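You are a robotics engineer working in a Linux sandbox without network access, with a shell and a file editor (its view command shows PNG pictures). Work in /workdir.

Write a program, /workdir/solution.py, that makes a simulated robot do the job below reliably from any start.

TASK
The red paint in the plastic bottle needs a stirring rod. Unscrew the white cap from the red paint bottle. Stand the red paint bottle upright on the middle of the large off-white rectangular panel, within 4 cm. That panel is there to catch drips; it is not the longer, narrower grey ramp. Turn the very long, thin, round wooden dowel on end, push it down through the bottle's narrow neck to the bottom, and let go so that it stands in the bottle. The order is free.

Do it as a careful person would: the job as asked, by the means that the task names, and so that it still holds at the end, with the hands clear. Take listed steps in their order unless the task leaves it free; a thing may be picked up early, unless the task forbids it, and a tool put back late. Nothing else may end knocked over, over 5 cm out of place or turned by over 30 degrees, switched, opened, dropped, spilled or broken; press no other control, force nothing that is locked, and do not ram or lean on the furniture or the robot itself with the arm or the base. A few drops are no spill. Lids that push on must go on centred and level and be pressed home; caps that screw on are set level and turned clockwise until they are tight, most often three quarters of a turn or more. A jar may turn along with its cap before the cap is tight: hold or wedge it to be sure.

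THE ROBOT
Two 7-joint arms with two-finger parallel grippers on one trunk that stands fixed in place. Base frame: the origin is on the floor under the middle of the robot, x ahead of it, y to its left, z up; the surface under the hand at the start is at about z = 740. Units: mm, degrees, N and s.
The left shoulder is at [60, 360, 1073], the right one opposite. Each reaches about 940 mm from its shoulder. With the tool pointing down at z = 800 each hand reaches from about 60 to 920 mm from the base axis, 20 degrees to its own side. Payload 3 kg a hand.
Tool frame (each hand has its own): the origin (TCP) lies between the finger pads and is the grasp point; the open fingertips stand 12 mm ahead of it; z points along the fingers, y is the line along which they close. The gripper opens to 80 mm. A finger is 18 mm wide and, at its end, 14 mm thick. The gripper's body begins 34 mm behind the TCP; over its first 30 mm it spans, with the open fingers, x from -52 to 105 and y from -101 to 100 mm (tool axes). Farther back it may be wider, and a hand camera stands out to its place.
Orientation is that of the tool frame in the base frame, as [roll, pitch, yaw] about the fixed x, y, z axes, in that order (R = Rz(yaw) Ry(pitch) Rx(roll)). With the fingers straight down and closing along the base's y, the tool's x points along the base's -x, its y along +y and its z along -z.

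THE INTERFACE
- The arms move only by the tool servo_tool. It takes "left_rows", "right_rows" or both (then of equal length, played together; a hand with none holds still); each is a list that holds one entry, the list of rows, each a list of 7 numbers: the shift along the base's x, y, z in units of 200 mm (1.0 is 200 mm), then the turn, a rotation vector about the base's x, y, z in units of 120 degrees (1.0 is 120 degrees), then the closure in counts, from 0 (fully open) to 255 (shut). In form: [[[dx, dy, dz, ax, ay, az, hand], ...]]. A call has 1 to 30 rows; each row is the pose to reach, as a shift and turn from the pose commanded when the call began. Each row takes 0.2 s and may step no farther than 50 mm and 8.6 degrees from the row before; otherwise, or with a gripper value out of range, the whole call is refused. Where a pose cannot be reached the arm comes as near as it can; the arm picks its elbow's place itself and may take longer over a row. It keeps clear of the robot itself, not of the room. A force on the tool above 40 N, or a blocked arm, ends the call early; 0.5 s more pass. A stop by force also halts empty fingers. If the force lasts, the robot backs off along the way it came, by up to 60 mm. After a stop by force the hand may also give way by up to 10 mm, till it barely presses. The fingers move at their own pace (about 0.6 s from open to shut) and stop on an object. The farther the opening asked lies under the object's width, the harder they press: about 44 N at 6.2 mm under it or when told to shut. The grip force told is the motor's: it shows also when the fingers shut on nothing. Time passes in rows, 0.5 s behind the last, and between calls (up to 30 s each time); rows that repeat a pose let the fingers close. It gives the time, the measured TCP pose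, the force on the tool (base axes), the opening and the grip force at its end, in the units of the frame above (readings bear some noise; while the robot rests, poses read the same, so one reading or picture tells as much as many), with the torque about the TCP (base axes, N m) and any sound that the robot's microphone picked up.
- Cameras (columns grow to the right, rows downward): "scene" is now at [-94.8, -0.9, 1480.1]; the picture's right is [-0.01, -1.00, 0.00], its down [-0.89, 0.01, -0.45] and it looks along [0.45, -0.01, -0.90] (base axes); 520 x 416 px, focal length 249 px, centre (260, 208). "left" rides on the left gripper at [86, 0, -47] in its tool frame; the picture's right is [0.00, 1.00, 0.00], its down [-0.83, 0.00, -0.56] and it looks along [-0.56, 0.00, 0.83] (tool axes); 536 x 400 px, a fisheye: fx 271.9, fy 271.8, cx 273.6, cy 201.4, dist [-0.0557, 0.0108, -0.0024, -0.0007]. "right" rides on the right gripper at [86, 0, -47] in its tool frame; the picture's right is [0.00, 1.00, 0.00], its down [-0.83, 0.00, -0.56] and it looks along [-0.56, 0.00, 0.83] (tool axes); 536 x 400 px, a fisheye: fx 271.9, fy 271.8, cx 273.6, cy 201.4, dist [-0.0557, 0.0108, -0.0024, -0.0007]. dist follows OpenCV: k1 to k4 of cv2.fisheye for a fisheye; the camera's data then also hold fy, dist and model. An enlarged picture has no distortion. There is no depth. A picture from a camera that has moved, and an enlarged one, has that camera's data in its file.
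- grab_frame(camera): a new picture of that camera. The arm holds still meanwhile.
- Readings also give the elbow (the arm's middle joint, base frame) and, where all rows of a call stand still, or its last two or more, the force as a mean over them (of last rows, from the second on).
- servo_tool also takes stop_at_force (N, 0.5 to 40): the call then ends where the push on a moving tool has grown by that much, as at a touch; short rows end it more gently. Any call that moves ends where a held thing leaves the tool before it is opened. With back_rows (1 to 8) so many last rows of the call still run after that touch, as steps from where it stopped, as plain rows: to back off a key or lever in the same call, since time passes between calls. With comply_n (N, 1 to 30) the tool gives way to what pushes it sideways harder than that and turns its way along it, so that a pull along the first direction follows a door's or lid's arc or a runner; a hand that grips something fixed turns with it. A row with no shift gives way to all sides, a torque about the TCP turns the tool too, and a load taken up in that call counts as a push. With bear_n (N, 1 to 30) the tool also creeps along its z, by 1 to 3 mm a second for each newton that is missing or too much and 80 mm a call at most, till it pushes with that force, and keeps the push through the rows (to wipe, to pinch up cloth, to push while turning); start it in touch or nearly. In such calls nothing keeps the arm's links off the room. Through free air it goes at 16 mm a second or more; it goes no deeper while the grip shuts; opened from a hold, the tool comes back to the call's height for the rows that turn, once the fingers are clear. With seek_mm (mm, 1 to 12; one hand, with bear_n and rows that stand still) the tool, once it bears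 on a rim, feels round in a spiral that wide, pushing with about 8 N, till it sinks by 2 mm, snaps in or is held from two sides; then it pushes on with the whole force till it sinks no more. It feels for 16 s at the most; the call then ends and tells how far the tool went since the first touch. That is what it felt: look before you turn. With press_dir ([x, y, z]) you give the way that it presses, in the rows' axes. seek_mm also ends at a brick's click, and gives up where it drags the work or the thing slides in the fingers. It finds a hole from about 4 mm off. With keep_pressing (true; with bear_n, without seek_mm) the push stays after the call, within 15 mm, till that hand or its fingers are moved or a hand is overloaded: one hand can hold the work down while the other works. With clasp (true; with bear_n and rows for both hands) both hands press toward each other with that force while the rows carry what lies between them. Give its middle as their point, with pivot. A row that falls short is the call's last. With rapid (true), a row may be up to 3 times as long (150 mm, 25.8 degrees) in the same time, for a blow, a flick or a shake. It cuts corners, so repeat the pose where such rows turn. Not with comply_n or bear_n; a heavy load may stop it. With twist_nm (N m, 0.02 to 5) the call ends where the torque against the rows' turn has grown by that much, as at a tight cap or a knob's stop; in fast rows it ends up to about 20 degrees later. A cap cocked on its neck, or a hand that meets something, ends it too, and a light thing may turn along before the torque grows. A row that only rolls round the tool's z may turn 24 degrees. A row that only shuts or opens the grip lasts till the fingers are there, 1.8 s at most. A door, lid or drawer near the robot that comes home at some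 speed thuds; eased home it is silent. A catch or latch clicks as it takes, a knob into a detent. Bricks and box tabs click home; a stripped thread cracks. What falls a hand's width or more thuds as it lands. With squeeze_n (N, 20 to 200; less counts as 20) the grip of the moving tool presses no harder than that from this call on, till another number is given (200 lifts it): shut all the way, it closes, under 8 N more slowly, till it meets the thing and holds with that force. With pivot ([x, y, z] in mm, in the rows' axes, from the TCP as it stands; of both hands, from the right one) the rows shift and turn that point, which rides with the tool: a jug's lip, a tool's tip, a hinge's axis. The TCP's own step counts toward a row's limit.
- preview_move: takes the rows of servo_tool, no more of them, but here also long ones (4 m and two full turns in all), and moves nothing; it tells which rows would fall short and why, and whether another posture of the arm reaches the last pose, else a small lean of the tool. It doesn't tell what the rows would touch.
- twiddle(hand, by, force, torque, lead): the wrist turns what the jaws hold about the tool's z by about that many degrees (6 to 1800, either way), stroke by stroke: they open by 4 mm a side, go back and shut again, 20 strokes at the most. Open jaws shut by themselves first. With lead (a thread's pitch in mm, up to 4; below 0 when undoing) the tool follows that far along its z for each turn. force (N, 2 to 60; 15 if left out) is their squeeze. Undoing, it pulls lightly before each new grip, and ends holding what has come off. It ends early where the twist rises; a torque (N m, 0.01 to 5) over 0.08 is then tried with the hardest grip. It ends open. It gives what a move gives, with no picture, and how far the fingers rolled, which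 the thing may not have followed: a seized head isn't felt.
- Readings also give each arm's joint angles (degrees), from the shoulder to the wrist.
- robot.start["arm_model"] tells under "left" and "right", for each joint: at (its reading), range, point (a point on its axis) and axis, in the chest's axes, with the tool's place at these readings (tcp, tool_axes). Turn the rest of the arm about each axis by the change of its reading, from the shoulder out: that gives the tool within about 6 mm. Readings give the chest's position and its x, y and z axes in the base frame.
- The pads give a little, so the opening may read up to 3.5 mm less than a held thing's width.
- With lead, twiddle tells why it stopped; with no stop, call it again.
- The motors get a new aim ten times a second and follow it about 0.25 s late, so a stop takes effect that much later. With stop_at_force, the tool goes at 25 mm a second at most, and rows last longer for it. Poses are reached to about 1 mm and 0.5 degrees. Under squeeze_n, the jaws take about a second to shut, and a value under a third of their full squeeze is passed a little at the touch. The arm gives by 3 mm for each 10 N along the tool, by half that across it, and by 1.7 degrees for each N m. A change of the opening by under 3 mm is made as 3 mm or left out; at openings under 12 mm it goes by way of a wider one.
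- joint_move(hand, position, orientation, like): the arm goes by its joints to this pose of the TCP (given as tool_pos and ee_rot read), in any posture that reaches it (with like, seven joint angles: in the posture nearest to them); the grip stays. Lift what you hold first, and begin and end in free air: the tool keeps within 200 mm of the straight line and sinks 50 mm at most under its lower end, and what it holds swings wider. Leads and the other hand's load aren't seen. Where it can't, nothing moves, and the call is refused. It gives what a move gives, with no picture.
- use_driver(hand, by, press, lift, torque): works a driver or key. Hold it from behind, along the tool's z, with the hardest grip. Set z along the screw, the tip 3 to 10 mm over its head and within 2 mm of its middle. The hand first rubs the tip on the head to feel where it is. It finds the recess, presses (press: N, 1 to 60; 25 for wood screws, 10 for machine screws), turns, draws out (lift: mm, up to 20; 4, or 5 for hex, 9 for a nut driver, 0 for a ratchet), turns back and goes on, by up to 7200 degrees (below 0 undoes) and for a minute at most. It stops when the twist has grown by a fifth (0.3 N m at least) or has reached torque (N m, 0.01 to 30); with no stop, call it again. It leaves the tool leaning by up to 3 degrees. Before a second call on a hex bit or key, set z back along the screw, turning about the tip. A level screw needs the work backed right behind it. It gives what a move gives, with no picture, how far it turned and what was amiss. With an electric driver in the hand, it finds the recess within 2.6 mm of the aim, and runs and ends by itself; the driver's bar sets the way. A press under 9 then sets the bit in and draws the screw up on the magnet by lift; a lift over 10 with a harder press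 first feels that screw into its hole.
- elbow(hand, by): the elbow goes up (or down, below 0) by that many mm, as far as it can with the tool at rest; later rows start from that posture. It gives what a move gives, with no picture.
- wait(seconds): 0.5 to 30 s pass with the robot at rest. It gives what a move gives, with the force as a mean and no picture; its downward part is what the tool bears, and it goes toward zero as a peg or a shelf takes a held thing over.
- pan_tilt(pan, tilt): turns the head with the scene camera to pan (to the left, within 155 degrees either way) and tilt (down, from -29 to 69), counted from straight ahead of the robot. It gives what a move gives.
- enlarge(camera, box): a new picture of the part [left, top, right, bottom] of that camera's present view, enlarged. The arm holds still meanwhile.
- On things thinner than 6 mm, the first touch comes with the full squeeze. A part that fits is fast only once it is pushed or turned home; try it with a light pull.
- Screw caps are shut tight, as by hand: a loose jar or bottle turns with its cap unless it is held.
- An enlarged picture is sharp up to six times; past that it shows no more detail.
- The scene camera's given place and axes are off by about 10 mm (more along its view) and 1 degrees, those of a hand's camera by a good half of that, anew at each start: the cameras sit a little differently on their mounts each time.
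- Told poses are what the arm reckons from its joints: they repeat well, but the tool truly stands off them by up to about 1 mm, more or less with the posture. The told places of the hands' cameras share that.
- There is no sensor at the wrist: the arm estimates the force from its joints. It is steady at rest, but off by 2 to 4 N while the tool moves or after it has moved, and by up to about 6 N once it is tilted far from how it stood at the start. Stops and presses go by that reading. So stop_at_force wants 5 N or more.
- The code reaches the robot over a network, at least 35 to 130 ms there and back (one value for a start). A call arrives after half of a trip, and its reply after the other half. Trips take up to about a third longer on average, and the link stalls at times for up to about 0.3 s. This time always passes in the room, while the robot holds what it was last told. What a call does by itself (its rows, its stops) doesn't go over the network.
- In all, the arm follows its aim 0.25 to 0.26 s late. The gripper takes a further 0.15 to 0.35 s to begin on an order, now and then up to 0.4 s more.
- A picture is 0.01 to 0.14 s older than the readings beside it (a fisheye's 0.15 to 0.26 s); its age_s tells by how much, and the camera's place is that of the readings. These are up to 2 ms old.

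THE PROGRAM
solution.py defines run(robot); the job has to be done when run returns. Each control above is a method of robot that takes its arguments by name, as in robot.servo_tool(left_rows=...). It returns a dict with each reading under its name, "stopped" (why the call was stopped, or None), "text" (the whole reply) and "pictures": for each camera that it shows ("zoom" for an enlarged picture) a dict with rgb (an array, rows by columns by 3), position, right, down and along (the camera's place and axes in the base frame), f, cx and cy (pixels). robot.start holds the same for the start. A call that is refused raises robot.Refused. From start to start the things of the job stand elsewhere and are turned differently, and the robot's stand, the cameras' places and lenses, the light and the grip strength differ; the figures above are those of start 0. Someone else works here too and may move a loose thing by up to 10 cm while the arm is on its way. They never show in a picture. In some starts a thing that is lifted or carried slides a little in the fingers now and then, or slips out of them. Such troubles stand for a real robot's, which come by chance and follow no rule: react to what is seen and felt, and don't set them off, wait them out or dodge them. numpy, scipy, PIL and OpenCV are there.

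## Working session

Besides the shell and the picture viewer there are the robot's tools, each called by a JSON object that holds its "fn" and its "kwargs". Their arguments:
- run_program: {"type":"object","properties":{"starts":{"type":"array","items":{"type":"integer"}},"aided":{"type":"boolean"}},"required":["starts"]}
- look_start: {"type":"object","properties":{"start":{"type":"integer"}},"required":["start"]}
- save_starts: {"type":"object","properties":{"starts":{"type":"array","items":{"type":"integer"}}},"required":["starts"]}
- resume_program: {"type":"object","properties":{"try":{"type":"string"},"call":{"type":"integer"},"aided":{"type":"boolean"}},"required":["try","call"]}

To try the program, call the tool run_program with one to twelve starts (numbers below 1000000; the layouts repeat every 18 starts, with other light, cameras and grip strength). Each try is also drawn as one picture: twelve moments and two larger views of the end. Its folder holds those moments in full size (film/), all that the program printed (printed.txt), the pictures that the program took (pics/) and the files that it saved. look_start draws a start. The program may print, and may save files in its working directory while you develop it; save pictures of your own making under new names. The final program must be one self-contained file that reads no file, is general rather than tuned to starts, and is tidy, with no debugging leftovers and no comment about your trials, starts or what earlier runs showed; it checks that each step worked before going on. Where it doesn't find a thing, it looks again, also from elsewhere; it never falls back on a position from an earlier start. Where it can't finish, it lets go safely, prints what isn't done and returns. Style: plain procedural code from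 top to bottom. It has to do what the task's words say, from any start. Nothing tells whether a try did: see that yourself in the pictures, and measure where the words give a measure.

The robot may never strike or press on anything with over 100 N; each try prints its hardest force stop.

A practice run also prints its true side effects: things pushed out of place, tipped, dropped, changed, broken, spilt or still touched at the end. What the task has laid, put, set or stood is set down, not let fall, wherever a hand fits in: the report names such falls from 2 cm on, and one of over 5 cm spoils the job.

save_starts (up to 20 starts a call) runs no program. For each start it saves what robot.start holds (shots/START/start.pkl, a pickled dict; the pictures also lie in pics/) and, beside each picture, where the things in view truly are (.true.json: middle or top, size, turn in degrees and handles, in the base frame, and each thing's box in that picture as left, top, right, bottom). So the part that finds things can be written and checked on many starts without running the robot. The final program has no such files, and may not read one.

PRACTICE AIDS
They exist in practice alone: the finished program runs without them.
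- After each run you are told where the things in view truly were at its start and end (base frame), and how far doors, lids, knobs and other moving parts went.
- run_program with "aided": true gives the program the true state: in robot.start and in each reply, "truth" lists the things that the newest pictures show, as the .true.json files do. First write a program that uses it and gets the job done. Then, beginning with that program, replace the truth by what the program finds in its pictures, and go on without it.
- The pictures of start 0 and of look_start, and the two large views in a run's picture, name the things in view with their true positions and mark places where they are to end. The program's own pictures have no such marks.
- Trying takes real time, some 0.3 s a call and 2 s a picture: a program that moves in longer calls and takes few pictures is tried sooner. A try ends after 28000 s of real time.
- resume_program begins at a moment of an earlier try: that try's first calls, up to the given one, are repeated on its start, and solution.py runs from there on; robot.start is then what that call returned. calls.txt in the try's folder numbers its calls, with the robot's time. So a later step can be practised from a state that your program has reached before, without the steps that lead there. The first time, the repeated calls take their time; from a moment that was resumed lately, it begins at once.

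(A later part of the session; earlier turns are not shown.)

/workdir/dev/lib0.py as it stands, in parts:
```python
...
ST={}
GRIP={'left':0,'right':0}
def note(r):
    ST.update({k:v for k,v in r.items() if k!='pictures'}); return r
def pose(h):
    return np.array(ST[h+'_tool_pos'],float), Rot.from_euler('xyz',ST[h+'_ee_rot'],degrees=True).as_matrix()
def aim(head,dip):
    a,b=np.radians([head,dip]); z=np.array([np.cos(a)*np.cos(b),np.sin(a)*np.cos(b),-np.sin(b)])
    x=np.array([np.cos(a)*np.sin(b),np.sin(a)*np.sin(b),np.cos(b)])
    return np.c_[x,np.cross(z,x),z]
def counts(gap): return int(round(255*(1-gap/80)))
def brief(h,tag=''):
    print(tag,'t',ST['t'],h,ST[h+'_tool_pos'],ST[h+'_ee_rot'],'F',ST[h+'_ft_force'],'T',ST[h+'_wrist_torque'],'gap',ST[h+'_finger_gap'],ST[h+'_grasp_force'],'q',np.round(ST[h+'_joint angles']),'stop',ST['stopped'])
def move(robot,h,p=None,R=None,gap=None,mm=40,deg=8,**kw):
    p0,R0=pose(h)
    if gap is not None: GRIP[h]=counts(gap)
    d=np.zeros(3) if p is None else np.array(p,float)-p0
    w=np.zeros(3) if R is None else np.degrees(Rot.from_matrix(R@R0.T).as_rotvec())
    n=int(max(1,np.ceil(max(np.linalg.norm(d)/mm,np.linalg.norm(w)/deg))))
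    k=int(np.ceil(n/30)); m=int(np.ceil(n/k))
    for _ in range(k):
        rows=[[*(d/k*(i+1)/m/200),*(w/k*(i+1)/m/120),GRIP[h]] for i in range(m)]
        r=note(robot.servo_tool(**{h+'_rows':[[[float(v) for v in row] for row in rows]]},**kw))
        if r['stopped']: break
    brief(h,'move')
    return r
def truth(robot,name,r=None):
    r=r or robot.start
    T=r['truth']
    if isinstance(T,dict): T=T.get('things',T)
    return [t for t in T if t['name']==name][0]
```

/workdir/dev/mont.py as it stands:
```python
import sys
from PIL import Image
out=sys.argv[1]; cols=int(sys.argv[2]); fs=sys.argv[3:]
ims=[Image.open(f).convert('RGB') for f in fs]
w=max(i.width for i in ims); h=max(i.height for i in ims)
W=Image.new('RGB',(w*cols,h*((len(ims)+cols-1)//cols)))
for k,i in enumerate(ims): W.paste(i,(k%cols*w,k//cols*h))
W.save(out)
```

View /tmp/m.png

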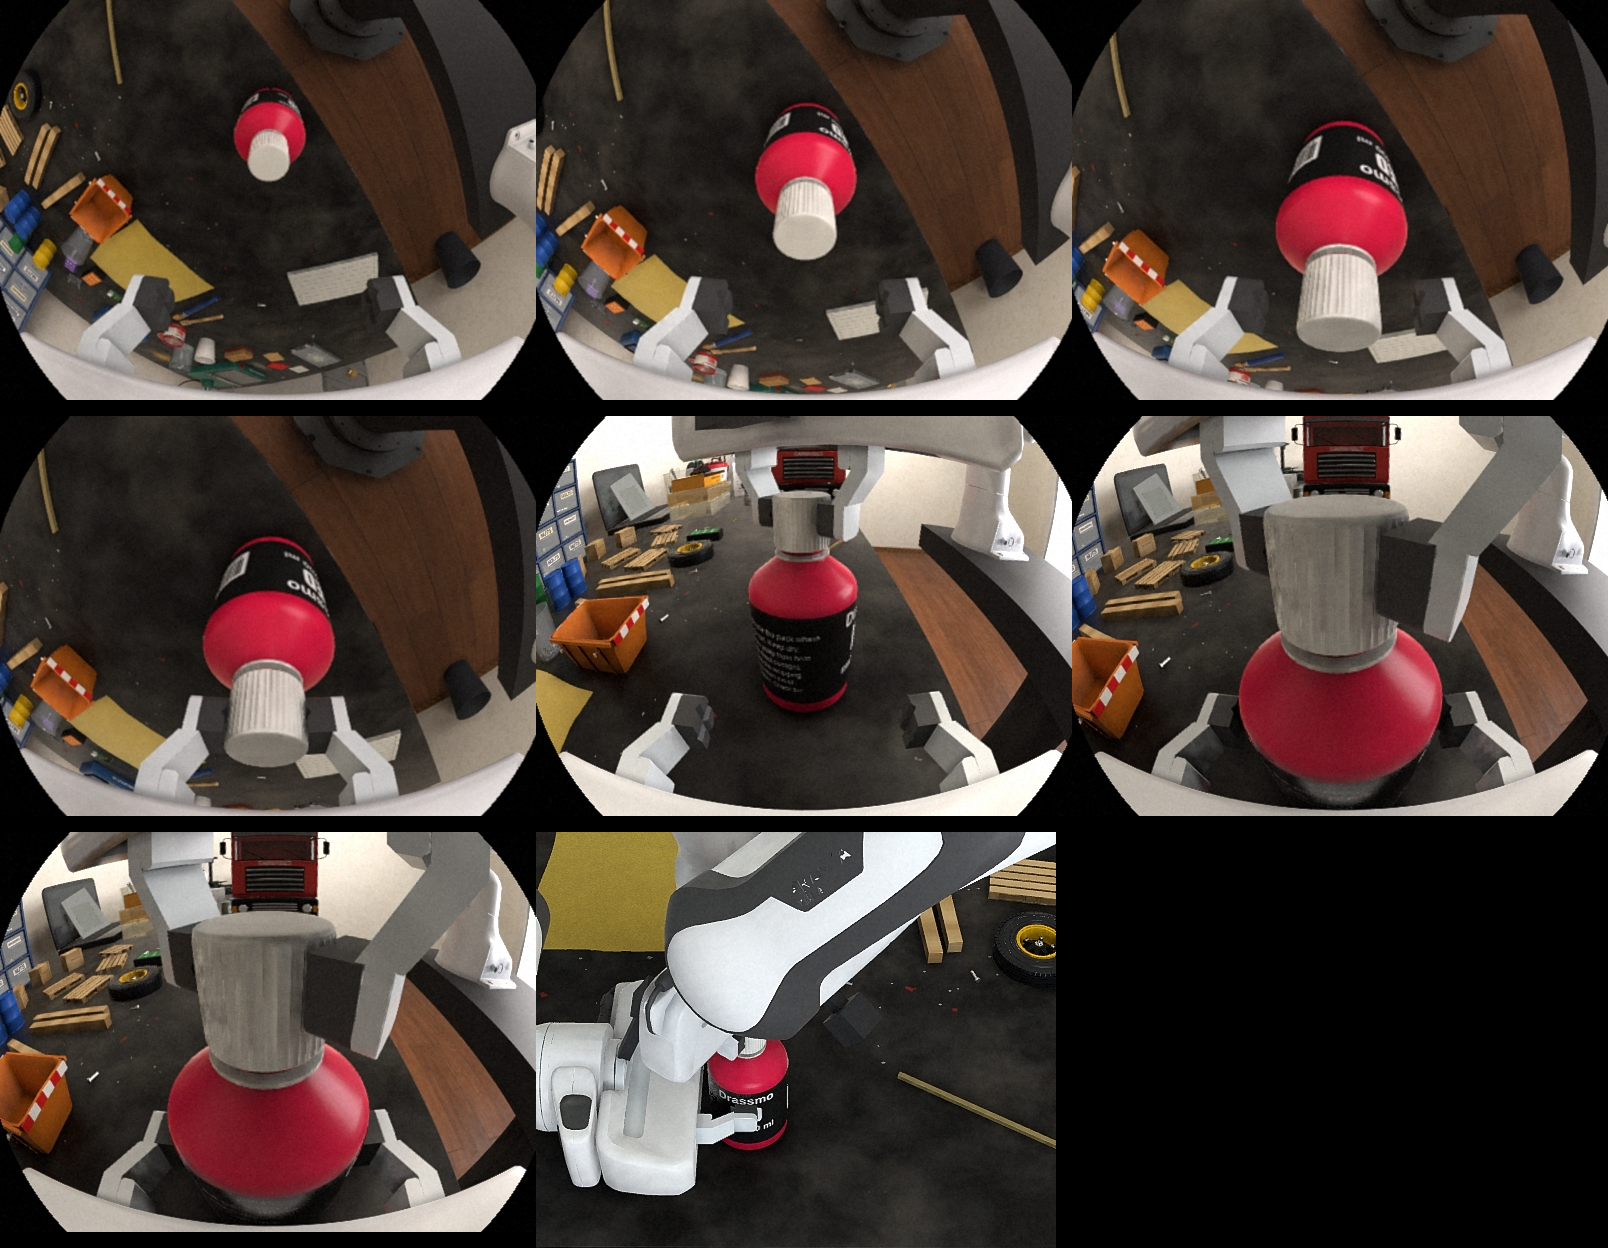

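```bash
cd /workdir/dev; cat > e1.py <<'EOF'
def run(robot):
    note(robot.start)
    GRIP['left']=GRIP['right']=255
    W=np.array([470,30.])
    def tr():
        r=robot.grab_frame(camera='left')
        print('   ',[ (t['name'],t['centre'],t['yaw'],t['tilt']) for t in r['truth'] if t['name'] in('lid','red paint bottle')], 'L',ST['left_ft_force'],ST['left_wrist_torque'], ST['text'].split('head pan')[-1][20:])
    z=869
    for k in range(12):
        move(robot,'right',[*W,z+0.6],aim(-55,90),deg=12)
        z+=0.6
        tr()
        move(robot,'right',[*W,z+3])
        move(robot,'right',[*W,z])
        move(robot,'right',gap=42)
        move(robot,'right',[*W,z],aim(-125,90),deg=20)
        move(robot,'right',gap=0)
EOF
cat lib0.py e1.py > ../solution.py
```

```text
(no output)
```

{"fn": "resume_program", "kwargs": {"try": "runs/005_start0", "call": 19, "aided": true}}

```text
start 0: the program crashed; ended at 54 s after 27 calls; force stops 1, the hardest at 40 N; side effects: paint red is still touched; picture: runs/006_start0/film.png
truly, at the start (base frame, mm): red paint bottle middle [396.0, 56.0, 806.0], turned -92.0 degrees; spare floor panel middle [472.0, 371.0, 744.0], turned -19.0 degrees; wooden dowel middle [450.0, -222.0, 742.0], turned -30.0 degrees; lid middle [396.0, 56.0, 862.0], turned -92.0 degrees; spare wheel middle [670.0, -245.0, 751.0], turned -90.0 degrees; model skip middle [680.0, 5.0, 763.0], turned 0.0 degrees; model timber middle [735.0, -138.0, 747.0], turned -85.0 degrees; model timber middle [750.0, -160.0, 747.0], turned -86.0 degrees
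truly, at the end (base frame, mm): red paint bottle middle [471.0, 31.0, 807.0], turned -92.0 degrees; spare floor panel middle [472.0, 371.0, 744.0], turned -19.0 degrees; wooden dowel middle [450.0, -222.0, 742.0], turned -30.0 degrees; lid middle [471.0, 31.0, 866.0], turned -171.0 degrees; stray screw middle [632.0, -57.0, 742.0], turned -106.0 degrees; model skip middle [680.0, 5.0, 763.0], turned 0.0 degrees; model timber middle [760.0, -75.0, 747.0], turned -104.0 degrees; model timber middle [735.0, -138.0, 747.0], turned -85.0 degrees; yellow duster middle [773.0, 156.0, 740.0], its own corners [[673.0, 260.0, 741.0], [667.0, 62.0, 741.0], [866.0, 56.0, 742.0], [872.0, 253.0, 741.0]], 100% lying open; model timber middle [750.0, -160.0, 747.0], turned -86.0 degrees; spare wheel middle [670.0, -245.0, 751.0], turned -90.0 degrees; stray screw middle [630.0, 355.0, 742.0], turned -35.0 degrees; paint brush middle [764.0, 291.0, 745.0], turned 5.0 degrees; model pallet middle [775.0, -255.0, 745.0], turned -99.0 degrees; green battery middle [680.0, -350.0, 750.0], turned -86.0 degrees; paint stirrer middle [791.0, 334.0, 744.0], turned -10.0 degrees
stop None
move t 43.2 right [469.8, 29.3, 870.5] [-179.9, -0.5, -54.7] F [7.1, -0.9, -18.3] T [-0.19, 0.09, -0.11] gap 28.8 43.9 q [ 16.  23.  27. 124. -18.  37. -69.] stop None
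move t 45.9 right [470.7, 30.0, 866.6] [-179.7, -0.4, -54.4] F [1.5, -0.1, -1.2] T [-0.01, 0.26, 0.02] gap 42.0 0.1 q [ 16.  23.  27. 124. -18.  36. -69.] stop None
move t 47.2 right [469.4, 31.0, 881.2] [179.9, 0.6, -126.2] F [3.5, 1.0, -1.8] T [-0.09, 0.38, -0.04] gap 42.0 0.0 q [ 27.  20.  16. 124.  -9.  37.  -4.] stop None
move t 48.9 right [469.8, 31.0, 881.7] [-179.9, 0.6, -126.0] F [3.7, -0.5, 2.0] T [-0.11, 0.06, -0.08] gap 28.6 43.9 q [ 27.  20.  16. 124.  -9.  37.  -4.] stop None
move t 50.7 right [470.2, 31.3, 882.2] [-179.8, 0.0, -54.8] F [-0.1, -6.2, 25.2] T [-0.02, 0.49, -0.04] gap 28.6 44.3 q [ 15.  22.  28. 123. -16.  38. -70.] stop None
    [('red paint bottle', [470.0, 30.0, 807.0], -92.0, 0), ('lid', [470.0, 31.0, 866.0], -171.0, 0)] L [2.0, 2.9, -0.9] [-0.47, 0.13, 0.23] 
move t 51.9 right [471.4, 31.7, 881.8] [-179.6, -0.1, -54.7] F [2.4, -2.1, 3.3] T [0.09, 0.18, 0.05] gap 28.6 44.2 q [ 15.  22.  28. 123. -17.  38. -70.] stop stopped in row 1 (right hand): the force on the tool passed its limit at 40 N (the readings are from after the stop); the commanded pose is now the measured one
move t 52.7 right [471.1, 31.4, 881.7] [-179.3, 0.0, -54.7] F [-1.6, -6.3, 26.6] T [-0.16, 0.26, -0.01] gap 28.6 44.7 q [ 15.  22.  28. 124. -17.  38. -70.] stop None
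move t 54.1 right [471.7, 31.6, 881.3] [-179.5, 0.0, -54.7] F [0.9, 0.3, -0.2] T [-0.02, 0.05, -0.14] gap 41.7 0.1 q [ 15.  22.  28. 123. -17.  38. -70.] stop None
Traceback (most recent call last):
  File "solution.py", line 50, in run
    move(robot,'right',[*W,z],aim(-125,90),deg=20)
    ~~~~^^^^^^^^^^^^^^^^^^^^^^^^^^^^^^^^^^^^^^^^^^
  File "solution.py", line 26, in move
    r=note(robot.servo_tool(**{h+'_rows':[[[float(v) for v in row] for row in rows]]},**kw))
           ~~~~~~~~~~~~~~~~^^^^^^^^^^^^^^^^^^^^^^^^^^^^^^^^^^^^^^^^^^^^^^^^^^^^^^^^^^^^^^^^
Refused: row 1 steps farther than a row can; nothing moved
```

```bash
cd /workdir; cut -c1-200 runs/006_start0/printed.txt | sed 's/ q \[.*\] stop/ stop/' | head -40; python3 dev/mont.py /tmp/m.png 3 $(ls runs/006_start0/pics/*.png | grep -v 000_ | tail -4)
```

```text
move t 24.4 right [470.2, 29.8, 869.7] [-179.9, 0.0, -54.9] F [4.8, 0.4, -6.5] T [-0.02, -0.24, -0.15] gap 28.8 43.7 stop None
    [('red paint bottle', [469.0, 30.0, 807.0], -92.0, 0), ('lid', [469.0, 30.0, 863.0], -22.0, 0)] L [-3.5, 4.9, -3.4] [-0.64, -0.05, 0.1] 
move t 25.3 right [470.0, 29.8, 870.5] [-179.9, 0.0, -54.9] F [5.2, -1.2, -8.7] T [-0.06, -0.25, -0.16] gap 28.8 44.1 stop None
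move t 26.1 right [470.4, 30.2, 870.6] [180.0, 0.0, -54.8] F [4.3, -1.2, -9.0] T [-0.02, -0.2, -0.08] gap 28.8 44.0 stop None
move t 28.1 right [470.6, 30.0, 870.2] [-179.6, 0.0, -54.6] F [1.2, 0.2, -1.7] T [0.03, 0.09, -0.06] gap 42.0 0.1 stop None
move t 29.5 right [469.3, 30.0, 871.1] [179.4, 0.0, -125.8] F [1.2, -0.3, 1.6] T [0.07, 0.14, 0.01] gap 42.0 0.1 stop None
move t 31.2 right [469.5, 30.6, 872.0] [179.3, 0.3, -125.4] F [2.9, -0.2, 1.3] T [0.04, 0.06, -0.03] gap 28.6 43.6 stop None
move t 33.0 right [469.9, 30.1, 872.5] [179.4, 0.0, -55.0] F [2.6, -2.7, 9.6] T [-0.22, 0.56, -0.02] gap 28.6 43.8 stop None
    [('red paint bottle', [470.0, 30.0, 807.0], -92.0, 0), ('lid', [470.0, 30.0, 864.0], 49.0, 1)] L [-0.5, 3.7, -3.9] [-0.45, -0.17, 0.04] 
move t 33.9 right [469.9, 30.1, 872.5] [179.4, 0.1, -55.0] F [2.3, -2.7, 9.9] T [-0.19, 0.55, 0.01] gap 28.6 43.9 stop None
move t 34.6 right [470.1, 30.2, 872.5] [179.4, 0.1, -55.0] F [1.9, -3.5, 14.2] T [-0.16, 0.63, -0.01] gap 28.6 43.4 stop None
move t 36.6 right [470.1, 30.0, 872.4] [179.1, 0.2, -54.9] F [0.6, 0.4, 1.0] T [0.03, -0.02, 0.0] gap 41.7 0.0 stop None
move t 38.1 right [469.6, 30.0, 865.3] [-179.0, -0.4, -125.6] F [1.6, -1.0, 0.9] T [-0.01, 0.09, -0.03] gap 41.7 0.1 stop None
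move t 39.8 right [469.8, 29.8, 865.4] [-179.1, -0.4, -125.1] F [2.2, -0.7, -0.1] T [0.04, 0.05, 0.03] gap 28.8 43.6 stop None
move t 41.6 right [470.2, 29.8, 867.9] [-179.7, -0.4, -54.8] F [2.6, -0.1, -9.4] T [-0.18, -0.37, -0.11] gap 28.8 44.4 stop None
    [('red paint bottle', [470.0, 30.0, 808.0], -92.0, 0), ('lid', [470.0, 30.0, 866.0], 118.0, 0)] L [-1.9, 4.8, 1.9] [-0.59, 0.11, 0.01] 
move t 42.5 right [469.7, 28.8, 870.2] [-179.8, -0.5, -54.8] F [8.9, -0.8, -17.5] T [-0.06, 0.12, -0.17] gap 28.8 43.6 stop None
move t 43.2 right [469.8, 29.3, 870.5] [-179.9, -0.5, -54.7] F [7.1, -0.9, -18.3] T [-0.19, 0.09, -0.11] gap 28.8 43.9 stop None
move t 45.9 right [470.7, 30.0, 866.6] [-179.7, -0.4, -54.4] F [1.5, -0.1, -1.2] T [-0.01, 0.26, 0.02] gap 42.0 0.1 stop None
move t 47.2 right [469.4, 31.0, 881.2] [179.9, 0.6, -126.2] F [3.5, 1.0, -1.8] T [-0.09, 0.38, -0.04] gap 42.0 0.0 stop None
move t 48.9 right [469.8, 31.0, 881.7] [-179.9, 0.6, -126.0] F [3.7, -0.5, 2.0] T [-0.11, 0.06, -0.08] gap 28.6 43.9 stop None
move t 50.7 right [470.2, 31.3, 882.2] [-179.8, 0.0, -54.8] F [-0.1, -6.2, 25.2] T [-0.02, 0.49, -0.04] gap 28.6 44.3 stop None
    [('red paint bottle', [470.0, 30.0, 807.0], -92.0, 0), ('lid', [470.0, 31.0, 866.0], -171.0, 0)] L [2.0, 2.9, -0.9] [-0.47, 0.13, 0.23] 
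move t 51.9 right [471.4, 31.7, 881.8] [-179.6, -0.1, -54.7] F [2.4, -2.1, 3.3] T [0.09, 0.18, 0.05] gap 28.6 44.2 stop stopped in row 1 (right hand): the force 
move t 52.7 right [471.1, 31.4, 881.7] [-179.3, 0.0, -54.7] F [-1.6, -6.3, 26.6] T [-0.16, 0.26, -0.01] gap 28.6 44.7 stop None
move t 54.1 right [471.7, 31.6, 881.3] [-179.5, 0.0, -54.7] F [0.9, 0.3, -0.2] T [-0.02, 0.05, -0.14] gap 41.7 0.1 stop None
Traceback (most recent call last):
  File "solution.py", line 50, in run
    move(robot,'right',[*W,z],aim(-125,90),deg=20)
    ~~~~^^^^^^^^^^^^^^^^^^^^^^^^^^^^^^^^^^^^^^^^^^
  File "solution.py", line 26, in move
    r=note(robot.servo_tool(**{h+'_rows':[[[float(v) for v in row] for row in rows]]},**kw))
           ~~~~~~~~~~~~~~~~^^^^^^^^^^^^^^^^^^^^^^^^^^^^^^^^^^^^^^^^^^^^^^^^^^^^^^^^^^^^^^^^
```

View /tmp/m.png

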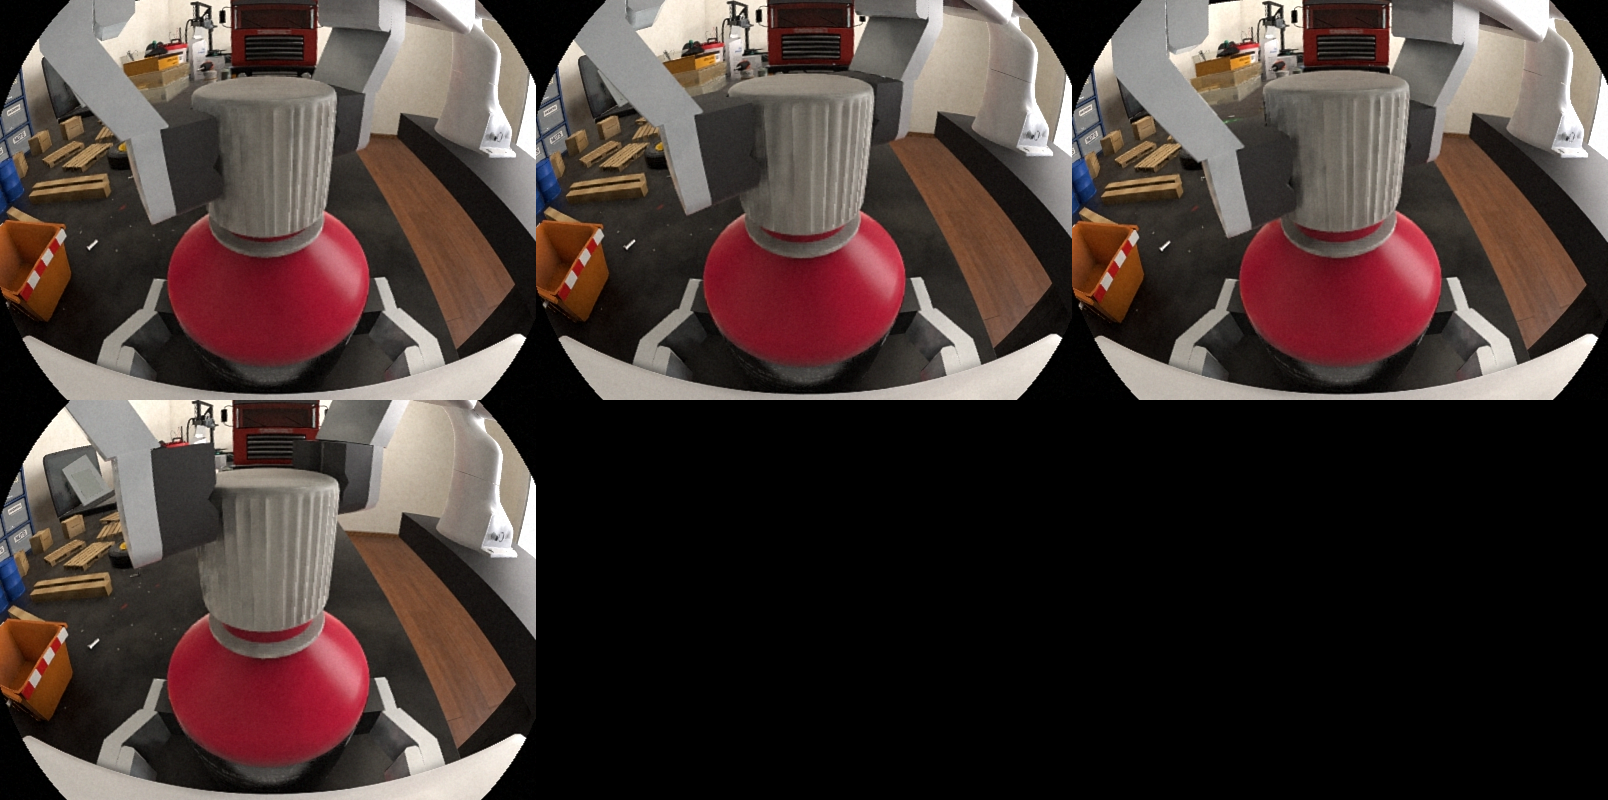

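```bash
cd /workdir/dev; python3 - <<'EOF'
s=open('lib0.py').read()
a=s.index('def move('); b=s.index('def truth(')
s=s[:a]+'''CMD={}
def move(robot,h,p=None,R=None,gap=None,mm=40,deg=8,quiet=False,**kw):
    p0,R0=CMD.get(h) or pose(h)
    if gap is not None: GRIP[h]=counts(gap)
    p=p0 if p is None else np.array(p,float); R=R0 if R is None else R
    d=p-p0
    w=np.degrees(Rot.from_matrix(R@R0.T).as_rotvec())
    n=int(max(1,np.ceil(max(np.linalg.norm(d)/mm,np.linalg.norm(w)/deg))))
    k=int(np.ceil(n/30)); m=int(np.ceil(n/k))
    for _ in range(k):
        rows=[[*(d/k*(i+1)/m/200),*(w/k*(i+1)/m/120),GRIP[h]] for i in range(m)]
        r=note(robot.servo_tool(**{h+'_rows':[[[float(v) for v in row] for row in rows]]},**kw))
        if r['stopped']: break
    CMD[h]=pose(h) if r['stopped'] else (p,R)
    if not quiet or r['stopped']: brief(h,'err %s'%(pose(h)[0]-p))
    extra=[l for l in r['text'].split('\\n') if not l.startswith(('t:','left_','right_','chest','head pan','left joints','right joints'))]
    if extra and not r['stopped']: print('  TEXT',extra)
    return r
'''+s[b:]
s=s.replace("""print(tag,'t',ST['t'],h,ST[h+'_tool_pos'],ST[h+'_ee_rot'],'F',ST[h+'_ft_force'],'T',ST[h+'_wrist_torque'],'gap',ST[h+'_finger_gap'],ST[h+'_grasp_force'],'q',np.round(ST[h+'_joint angles']),'stop',ST['stopped'])""",
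"""print(tag,'t',ST['t'],h[0],ST[h+'_tool_pos'],'F',ST[h+'_ft_force'],'gap',ST[h+'_finger_gap'],'q',' '.join('%d'%v for v in ST[h+'_joint angles']),ST['stopped'] or '')""")
open('lib0.py','w').write(s)
EOF
cat > e1.py <<'EOF'
def run(robot):
    note(robot.start)
    GRIP['left']=GRIP['right']=255
    W=np.array([470,30.])
    def tr():
        r=robot.grab_frame(camera='left')
        print('   ',[ (t['centre'],t['yaw'],t['tilt']) for t in r['truth'] if t['name'] in('lid','red paint bottle')], 'L',ST['left_ft_force'])
    z=869
    for k in range(14):
        move(robot,'right',[*W,z+0.8],aim(-55,90),deg=12)
        z+=0.8
        tr()
        z0=pose('right')[0][2]
        move(robot,'right',[*W,z+5],mm=2.5)
        if pose('right')[0][2]-z0>3.8:
            break
        move(robot,'right',[*W,z],quiet=True)
        move(robot,'right',gap=42,quiet=True)
        move(robot,'right',[*W,z],aim(-125,90),deg=20,quiet=True)
        move(robot,'right',gap=0,quiet=True)
    move(robot,'right',[*W,z+40],mm=3,stop_at_force=10)
    tr()
EOF
cat lib0.py e1.py > ../solution.py
```

```text
(no output)
```

{"fn": "resume_program", "kwargs": {"try": "runs/005_start0", "call": 19, "aided": true}}

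```text
start 0: the program ran to its end; ended at 53 s after 26 calls; force stops 0; side effects: paint red is still touched; paint red/cap is still touched; picture: runs/007_start0/film.png
truly, at the start (base frame, mm): red paint bottle middle [396.0, 56.0, 806.0], turned -92.0 degrees; spare floor panel middle [472.0, 371.0, 744.0], turned -19.0 degrees; wooden dowel middle [450.0, -222.0, 742.0], turned -30.0 degrees; lid middle [396.0, 56.0, 862.0], turned -92.0 degrees; spare wheel middle [670.0, -245.0, 751.0], turned -90.0 degrees; model skip middle [680.0, 5.0, 763.0], turned 0.0 degrees; model timber middle [735.0, -138.0, 747.0], turned -85.0 degrees; model timber middle [750.0, -160.0, 747.0], turned -86.0 degrees
truly, at the end (base frame, mm): red paint bottle middle [470.0, 30.0, 807.0], turned -92.0 degrees; spare floor panel middle [472.0, 371.0, 744.0], turned -19.0 degrees; wooden dowel middle [450.0, -222.0, 742.0], turned -30.0 degrees; lid middle [469.0, 30.0, 906.0], turned -172.0 degrees; stray screw middle [632.0, -57.0, 742.0], turned -106.0 degrees; model skip middle [680.0, 5.0, 763.0], turned 0.0 degrees; model timber middle [760.0, -75.0, 747.0], turned -104.0 degrees; model timber middle [735.0, -138.0, 747.0], turned -85.0 degrees; yellow duster middle [773.0, 156.0, 740.0], its own corners [[673.0, 260.0, 741.0], [667.0, 62.0, 741.0], [866.0, 56.0, 742.0], [872.0, 253.0, 741.0]], 100% lying open; cup of nuts middle [805.0, 15.0, 770.0], turned -90.0 degrees; model timber middle [750.0, -160.0, 747.0], turned -86.0 degrees; spare wheel middle [670.0, -245.0, 751.0], turned -90.0 degrees; paint brush middle [764.0, 291.0, 745.0], turned 5.0 degrees; model pallet middle [775.0, -255.0, 745.0], turned -99.0 degrees; green battery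 middle [680.0, -350.0, 750.0], turned -86.0 degrees; paint stirrer middle [791.0, 334.0, 744.0], turned -10.0 degrees
err [ 0.2 -0.2 -0.1] t 24.4 r [470.2, 29.8, 869.7] F [4.8, 0.4, -6.5] gap 28.8 q 16 22 26 123 -16 36 -70 
    [([469.0, 30.0, 807.0], -92.0, 0), ([469.0, 30.0, 863.0], -22.0, 0)] L [-3.5, 4.9, -3.4]
err [ 0.2 -0.5 -3.4] t 25.5 r [470.2, 29.5, 871.4] F [6.4, 0.5, -11.6] gap 28.8 q 16 22 26 123 -16 37 -70 
err [0.4 0.4 0.3] t 32.4 r [470.4, 30.4, 870.9] F [3.1, 1.0, 1.0] gap 28.6 q 16 22 26 123 -16 37 -69 
    [([470.0, 30.0, 807.0], -92.0, 0), ([470.0, 30.0, 864.0], 48.0, 0)] L [-0.4, 3.4, -1.3]
err [ 0.1 -0.6 -3.5] t 33.5 r [470.1, 29.4, 872.1] F [5.7, 1.5, -8.7] gap 28.6 q 16 22 27 123 -16 37 -69 
err [0.5 0.  0.5] t 40.5 r [470.5, 30.0, 871.9] F [1.7, 0.5, -0.1] gap 28.8 q 15 22 27 123 -16 37 -69 
    [([470.0, 30.0, 807.0], -92.0, 0), ([470.0, 30.0, 865.0], 118.0, 0)] L [0.5, 3.5, -0.4]
err [ 0.1 -0.4 -3.9] t 41.5 r [470.1, 29.6, 872.5] F [2.1, 1.0, -8.2] gap 28.8 q 16 22 27 123 -16 37 -69 
err [ 0.5 -0.1  0.3] t 48.5 r [470.5, 29.9, 872.5] F [3.8, -0.2, 1.0] gap 28.8 q 15 22 28 123 -16 37 -70 
    [([470.0, 30.0, 807.0], -92.0, 0), ([469.0, 30.0, 866.0], -172.0, 0)] L [0.7, 2.2, -3.3]
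err [ 0.  -0.1  0. ] t 49.6 r [470.0, 29.9, 877.2] F [0.8, 0.7, -2.0] gap 28.8 q 15 22 28 123 -16 38 -70 
err [-0.6 -0.4  0.1] t 52.6 r [469.4, 29.6, 912.3] F [3.3, 0.5, -1.7] gap 29.4 q 13 17 30 123 -12 42 -72 
    [([470.0, 30.0, 807.0], -92.0, 0), ([469.0, 30.0, 906.0], -172.0, 0)] L [0.6, 2.8, -1.4]
```

```bash
cd /workdir; d=$(ls -d runs/* | tail -1); cat $d/printed.txt; tail -3 $d/calls.txt;  python3 dev/mont.py /tmp/m.png 3 $(ls $d/pics/*.png | grep -v 000_ | tail -3)
```

```text
err [ 0.2 -0.2 -0.1] t 24.4 r [470.2, 29.8, 869.7] F [4.8, 0.4, -6.5] gap 28.8 q 16 22 26 123 -16 36 -70 
    [([469.0, 30.0, 807.0], -92.0, 0), ([469.0, 30.0, 863.0], -22.0, 0)] L [-3.5, 4.9, -3.4]
err [ 0.2 -0.5 -3.4] t 25.5 r [470.2, 29.5, 871.4] F [6.4, 0.5, -11.6] gap 28.8 q 16 22 26 123 -16 37 -70 
err [0.4 0.4 0.3] t 32.4 r [470.4, 30.4, 870.9] F [3.1, 1.0, 1.0] gap 28.6 q 16 22 26 123 -16 37 -69 
    [([470.0, 30.0, 807.0], -92.0, 0), ([470.0, 30.0, 864.0], 48.0, 0)] L [-0.4, 3.4, -1.3]
err [ 0.1 -0.6 -3.5] t 33.5 r [470.1, 29.4, 872.1] F [5.7, 1.5, -8.7] gap 28.6 q 16 22 27 123 -16 37 -69 
err [0.5 0.  0.5] t 40.5 r [470.5, 30.0, 871.9] F [1.7, 0.5, -0.1] gap 28.8 q 15 22 27 123 -16 37 -69 
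    [([470.0, 30.0, 807.0], -92.0, 0), ([470.0, 30.0, 865.0], 118.0, 0)] L [0.5, 3.5, -0.4]
err [ 0.1 -0.4 -3.9] t 41.5 r [470.1, 29.6, 872.5] F [2.1, 1.0, -8.2] gap 28.8 q 16 22 27 123 -16 37 -69 
err [ 0.5 -0.1  0.3] t 48.5 r [470.5, 29.9, 872.5] F [3.8, -0.2, 1.0] gap 28.8 q 15 22 28 123 -16 37 -70 
    [([470.0, 30.0, 807.0], -92.0, 0), ([469.0, 30.0, 866.0], -172.0, 0)] L [0.7, 2.2, -3.3]
err [ 0.  -0.1  0. ] t 49.6 r [470.0, 29.9, 877.2] F [0.8, 0.7, -2.0] gap 28.8 q 15 22 28 123 -16 38 -70 
err [-0.6 -0.4  0.1] t 52.6 r [469.4, 29.6, 912.3] F [3.3, 0.5, -1.7] gap 29.4 q 13 17 30 123 -12 42 -72 
    [([470.0, 30.0, 807.0], -92.0, 0), ([469.0, 30.0, 906.0], -172.0, 0)] L [0.6, 2.8, -1.4]
43 49.6 s servo_tool
44 52.6 s servo_tool
45 52.6 s grab_frame
```

View /tmp/m.png

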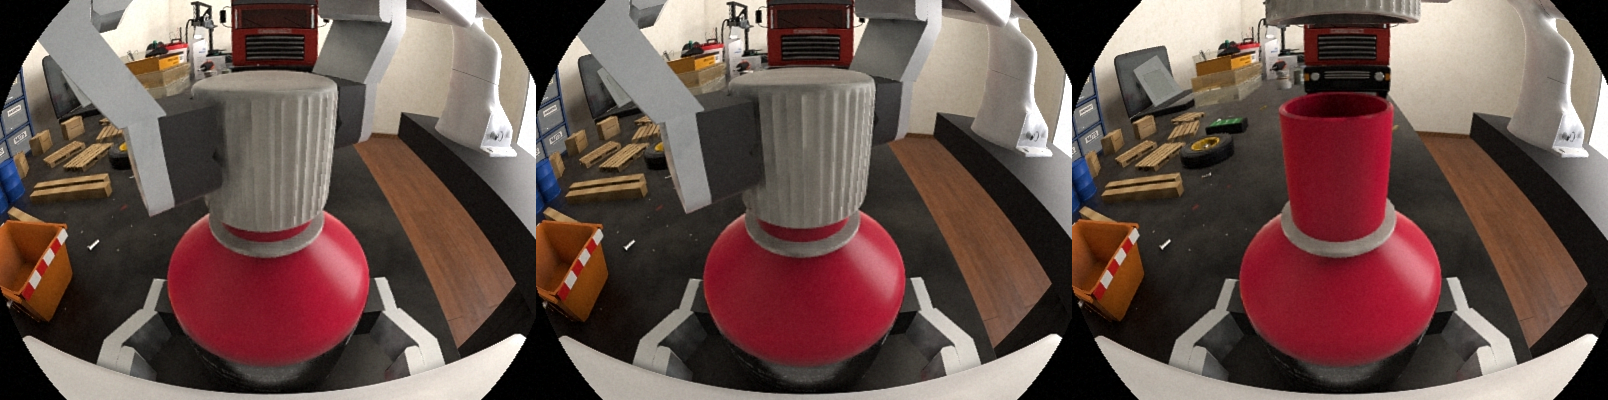

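```bash
cd /workdir/dev; cat > e1.py <<'EOF'
def run(robot):
    note(robot.start)
    GRIP['left']=GRIP['right']=255
    W=np.array([470,30.])
    def tr(c='scene'):
        r=robot.grab_frame(camera=c)
        print('   ',[ (t['name'][:4],t['centre'],t['yaw'],t['tilt']) for t in r['truth'] if t['name'] in('lid','red paint bottle','wooden dowel')])
    C=np.array([400,-90.])
    move(robot,'right',[*C,915],aim(-90,90),mm=25)
    move(robot,'right',[*C,772],mm=25)
    move(robot,'right',[*C,752],mm=2,stop_at_force=5)
    move(robot,'right',gap=50)
    move(robot,'right',[*C,860])
    u=np.array([np.cos(np.radians(-120)),np.sin(np.radians(-120))])
    G=np.array([450,-222.])+60*u
    move(robot,'right',[*G,860],aim(-120,90),gap=30)
    tr('right')
    move(robot,'right',[*G,765],mm=25)
    tr('right')
    move(robot,'right',[*G,745],mm=2,stop_at_force=5)
    p=pose('right')[0]
    move(robot,'right',[*G,p[2]+0.3])
    move(robot,'right',gap=0)
    tr('right')
    move(robot,'right',[*G,800],mm=15)
    tr('right')
    move(robot,'right',[450,-200,980],aim(-180,90))
    move(robot,'right',[470,-130,1000],aim(90,80))
    move(robot,'right',[470,-110,1090],aim(90,0))
    tr('right');tr('scene')
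    move(robot,'right',[470,30-9.5,1090],aim(90,0),mm=25)
    tr('right');tr('left');tr('scene')
    robot.enlarge(camera='scene',box=[200,150,320,246])
    move(robot,'right',[470,30-9.5,1076],mm=5)
    tr('left')
EOF
cat lib0.py e1.py > ../solution.py
```

```text
(no output)
```

{"fn": "resume_program", "kwargs": {"try": "runs/007_start0", "call": 44, "aided": true}}

```text
start 0: the program ran to its end; ended at 81 s after 27 calls; force stops 0; side effects: paint red is still touched; dowel is still touched; picture: runs/008_start0/film.png
truly, at the start (base frame, mm): red paint bottle middle [396.0, 56.0, 806.0], turned -92.0 degrees; spare floor panel middle [472.0, 371.0, 744.0], turned -19.0 degrees; wooden dowel middle [450.0, -222.0, 742.0], turned -30.0 degrees; lid middle [396.0, 56.0, 862.0], turned -92.0 degrees; spare wheel middle [670.0, -245.0, 751.0], turned -90.0 degrees; model skip middle [680.0, 5.0, 763.0], turned 0.0 degrees; model timber middle [735.0, -138.0, 747.0], turned -85.0 degrees; model timber middle [750.0, -160.0, 747.0], turned -86.0 degrees
truly, at the end (base frame, mm): red paint bottle middle [470.0, 30.0, 807.0], turned -92.0 degrees; spare floor panel middle [472.0, 371.0, 744.0], turned -19.0 degrees; wooden dowel middle [469.0, 30.0, 1015.0], turned 180.0 degrees; lid middle [400.0, -89.0, 754.0], turned 153.0 degrees; stray screw middle [632.0, -57.0, 742.0], turned -106.0 degrees; model skip middle [680.0, 5.0, 763.0], turned 0.0 degrees; stray screw middle [641.0, -181.0, 742.0], turned 20.0 degrees; model timber middle [760.0, -75.0, 747.0], turned -104.0 degrees; model timber middle [735.0, -138.0, 747.0], turned -85.0 degrees; yellow duster middle [773.0, 156.0, 740.0], its own corners [[673.0,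 260.0, 741.0], [667.0, 62.0, 741.0], [866.0, 56.0, 742.0], [872.0, 253.0, 741.0]], 100% lying open; cup of nuts middle [805.0, 15.0, 770.0], turned -90.0 degrees; model timber middle [750.0, -160.0, 747.0], turned -86.0 degrees; spare wheel middle [670.0, -245.0, 751.0], turned -90.0 degrees; paint brush middle [764.0, 291.0, 745.0], turned 5.0 degrees; model pallet middle [775.0, -255.0, 745.0], turned -99.0 degrees; green battery middle [680.0, -350.0, 750.0], turned -86.0 degrees
truly, parts that move: near cab door turns from 0 (shut) to 80 (open) degrees: 0 at the start, 0 to 0 on the way, 0 at the end; far cab door turns from 0 (shut) to 80 (open) degrees: 0 at the start, 0 to 0 on the way, 0 at the end; truck front wheels turns from 0 (shut) to 360 (open) degrees: -0 at the start, -0 to -0 on the way, -0 at the end
'wood', [450.0, -222.0, 742.0], -30.0, 90), ('lid', [400.0, -89.0, 754.0], 153.0, 0)]
err [-0.2  0.3 -0.4] t 63.4 r [419.8, -273.7, 764.6] F [-0.3, 0.1, 1.9] gap 30.0 q 3 18 5 157 -20 4 -31 
    [('red ', [470.0, 30.0, 807.0], -92.0, 0), ('wood', [450.0, -222.0, 742.0], -30.0, 90), ('lid', [400.0, -89.0, 754.0], 153.0, 0)]
err [ 0.5 -0.   7.5] t 65.8 r [420.5, -274.0, 752.5] F [1.4, -0.7, 3.3] gap 30.0 q 5 20 2 157 -21 2 -30 stopped in row 9 (right hand): the force on the tool changed by as much as was asked; the commanded pose now lies on the row's line, as far along as the tool got
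err [-0.7  0.2 -0.4] t 66.6 r [419.3, -273.8, 752.4] F [1.5, -0.1, 1.2] gap 30.0 q 5 20 2 157 -21 2 -30 
err [-0.7  0.2 -0.3] t 67.8 r [419.3, -273.8, 752.5] F [1.5, -0.1, 1.1] gap 3.6 q 5 20 2 157 -21 2 -30 
    [('red ', [470.0, 30.0, 807.0], -92.0, 0), ('wood', [449.0, -221.0, 743.0], -30.0, 90), ('lid', [400.0, -89.0, 754.0], 153.0, 0)]
err [-0.7 -0.1 -0.4] t 69.3 r [419.3, -274.1, 799.6] F [2.7, 1.2, 0.8] gap 3.6 q -4 10 14 160 -14 10 -36 
    [('red ', [470.0, 30.0, 807.0], -92.0, 0), ('wood', [449.0, -221.0, 790.0], -30.0, 90), ('lid', [400.0, -89.0, 754.0], 153.0, 0)]
err [-0.7  0.4 -0.2] t 71.7 r [449.3, -199.6, 979.8] F [3.3, 0.2, -1.6] gap 3.6 q -2 -15 25 149 9 45 15 
err [-0.8  0.2  0.1] t 74.8 r [469.2, -129.8, 1000.1] F [0.2, -0.8, -0.2] gap 3.6 q -8 -12 35 142 22 45 101 
err [-0.5 -0.1 -0.3] t 77.6 r [469.5, -110.1, 1089.7] F [1.8, -0.8, -3.3] gap 3.6 q -3 -7 10 146 96 86 39 
    [('red ', [470.0, 30.0, 807.0], -92.0, 0), ('wood', [469.0, -100.0, 1029.0], 180.0, 0), ('lid', [400.0, -89.0, 754.0], 153.0, 0)]
    [('red ', [470.0, 30.0, 807.0], -92.0, 0), ('wood', [469.0, -101.0, 1029.0], 180.0, 0), ('lid', [400.0, -89.0, 754.0], 153.0, 0)]
err [-0.7  0.5  0.2] t 79.5 r [469.3, 21.0, 1090.2] F [1.8, -2.7, -1.2] gap 3.6 q 6 -1 19 139 110 72 38 
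    [('red ', [470.0, 30.0, 807.0], -92.0, 0), ('wood', [469.0, 31.0, 1029.0], 180.0, 0), ('lid', [400.0, -89.0, 754.0], 153.0, 0)]
    [('red ', [470.0, 30.0, 807.0], -92.0, 0), ('wood', [469.0, 31.0, 1029.0], 180.0, 0), ('lid', [400.0, -89.0, 754.0], 153.0, 0)]
    [('red ', [470.0, 30.0, 807.0], -92.0, 0), ('wood', [469.0, 30.0, 1029.0], 180.0, 0), ('lid', [400.0, -89.0, 754.0], 153.0, 0)]
err [-0.7  0.1 -0.2] t 81.1 r [469.3, 20.6, 1075.8] F [2.0, -2.5, -2.6] gap 3.6 q 6 0 19 139 110 73 36 
    [('red ', [470.0, 30.0, 807.0], -92.0, 0), ('wood', [469.0, 30.0, 1015.0], 180.0, 0), ('lid', [400.0, -89.0, 754.0], 153.0, 0)]
```

```bash
cd /workdir; d=$(ls -d runs/* | tail -1); head -12 $d/printed.txt; tail -3 $d/calls.txt;  python3 dev/mont.py /tmp/m.png 3 $(ls $d/pics/*.png | grep -v 000_ | tail -11)
```

```text
err [0.5 0.5 0. ] t 54.3 r [400.5, -89.5, 915.0] F [1.6, -0.2, -0.6] gap 28.8 q 10 -4 28 149 2 33 -53 
err [ 0.1  0.1 -1. ] t 56.1 r [400.1, -89.9, 771.0] F [1.6, 1.5, 0.8] gap 28.8 q 18 22 14 146 -27 13 -31 
err [0.3 0.2 8.9] t 58.2 r [400.3, -89.8, 760.9] F [1.4, -0.1, 0.6] gap 28.8 q 20 24 13 145 -28 11 -30 stopped in row 7 (right hand): the force on the tool changed by as much as was asked; the commanded pose now lies on the row's line, as far along as the tool got
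err [0. 0. 0.] t 59.2 r [400.3, -89.8, 760.9] F [1.4, 0.0, 0.4] gap 49.8 q 20 24 13 145 -28 11 -30 
err [-0.4 -0.4 -0.5] t 60.4 r [399.6, -90.4, 859.5] F [0.0, 1.6, -0.4] gap 49.8 q 7 5 29 150 -7 24 -45 
err [ 0.1 -0.2 -0.4] t 61.9 r [420.1, -274.2, 859.6] F [1.2, 2.2, -0.8] gap 30.0 q -4 -3 18 161 3 21 -49 
    [('red ', [470.0, 30.0, 807.0], -92.0, 0), ('wood', [450.0, -222.0, 742.0], -30.0, 90), ('lid', [400.0, -89.0, 754.0], 153.0, 0)]
err [-0.2  0.3 -0.4] t 63.4 r [419.8, -273.7, 764.6] F [-0.3, 0.1, 1.9] gap 30.0 q 3 18 5 157 -20 4 -31 
    [('red ', [470.0, 30.0, 807.0], -92.0, 0), ('wood', [450.0, -222.0, 742.0], -30.0, 90), ('lid', [400.0, -89.0, 754.0], 153.0, 0)]
err [ 0.5 -0.   7.5] t 65.8 r [420.5, -274.0, 752.5] F [1.4, -0.7, 3.3] gap 30.0 q 5 20 2 157 -21 2 -30 stopped in row 9 (right hand): the force on the tool changed by as much as was asked; the commanded pose now lies on the row's line, as far along as the tool got
err [-0.7  0.2 -0.4] t 66.6 r [419.3, -273.8, 752.4] F [1.5, -0.1, 1.2] gap 30.0 q 5 20 2 157 -21 2 -30 
err [-0.7  0.2 -0.3] t 67.8 r [419.3, -273.8, 752.5] F [1.5, -0.1, 1.1] gap 3.6 q 5 20 2 157 -21 2 -30 
69 79.9 s enlarge
70 81.1 s servo_tool
71 81.2 s grab_frame
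```

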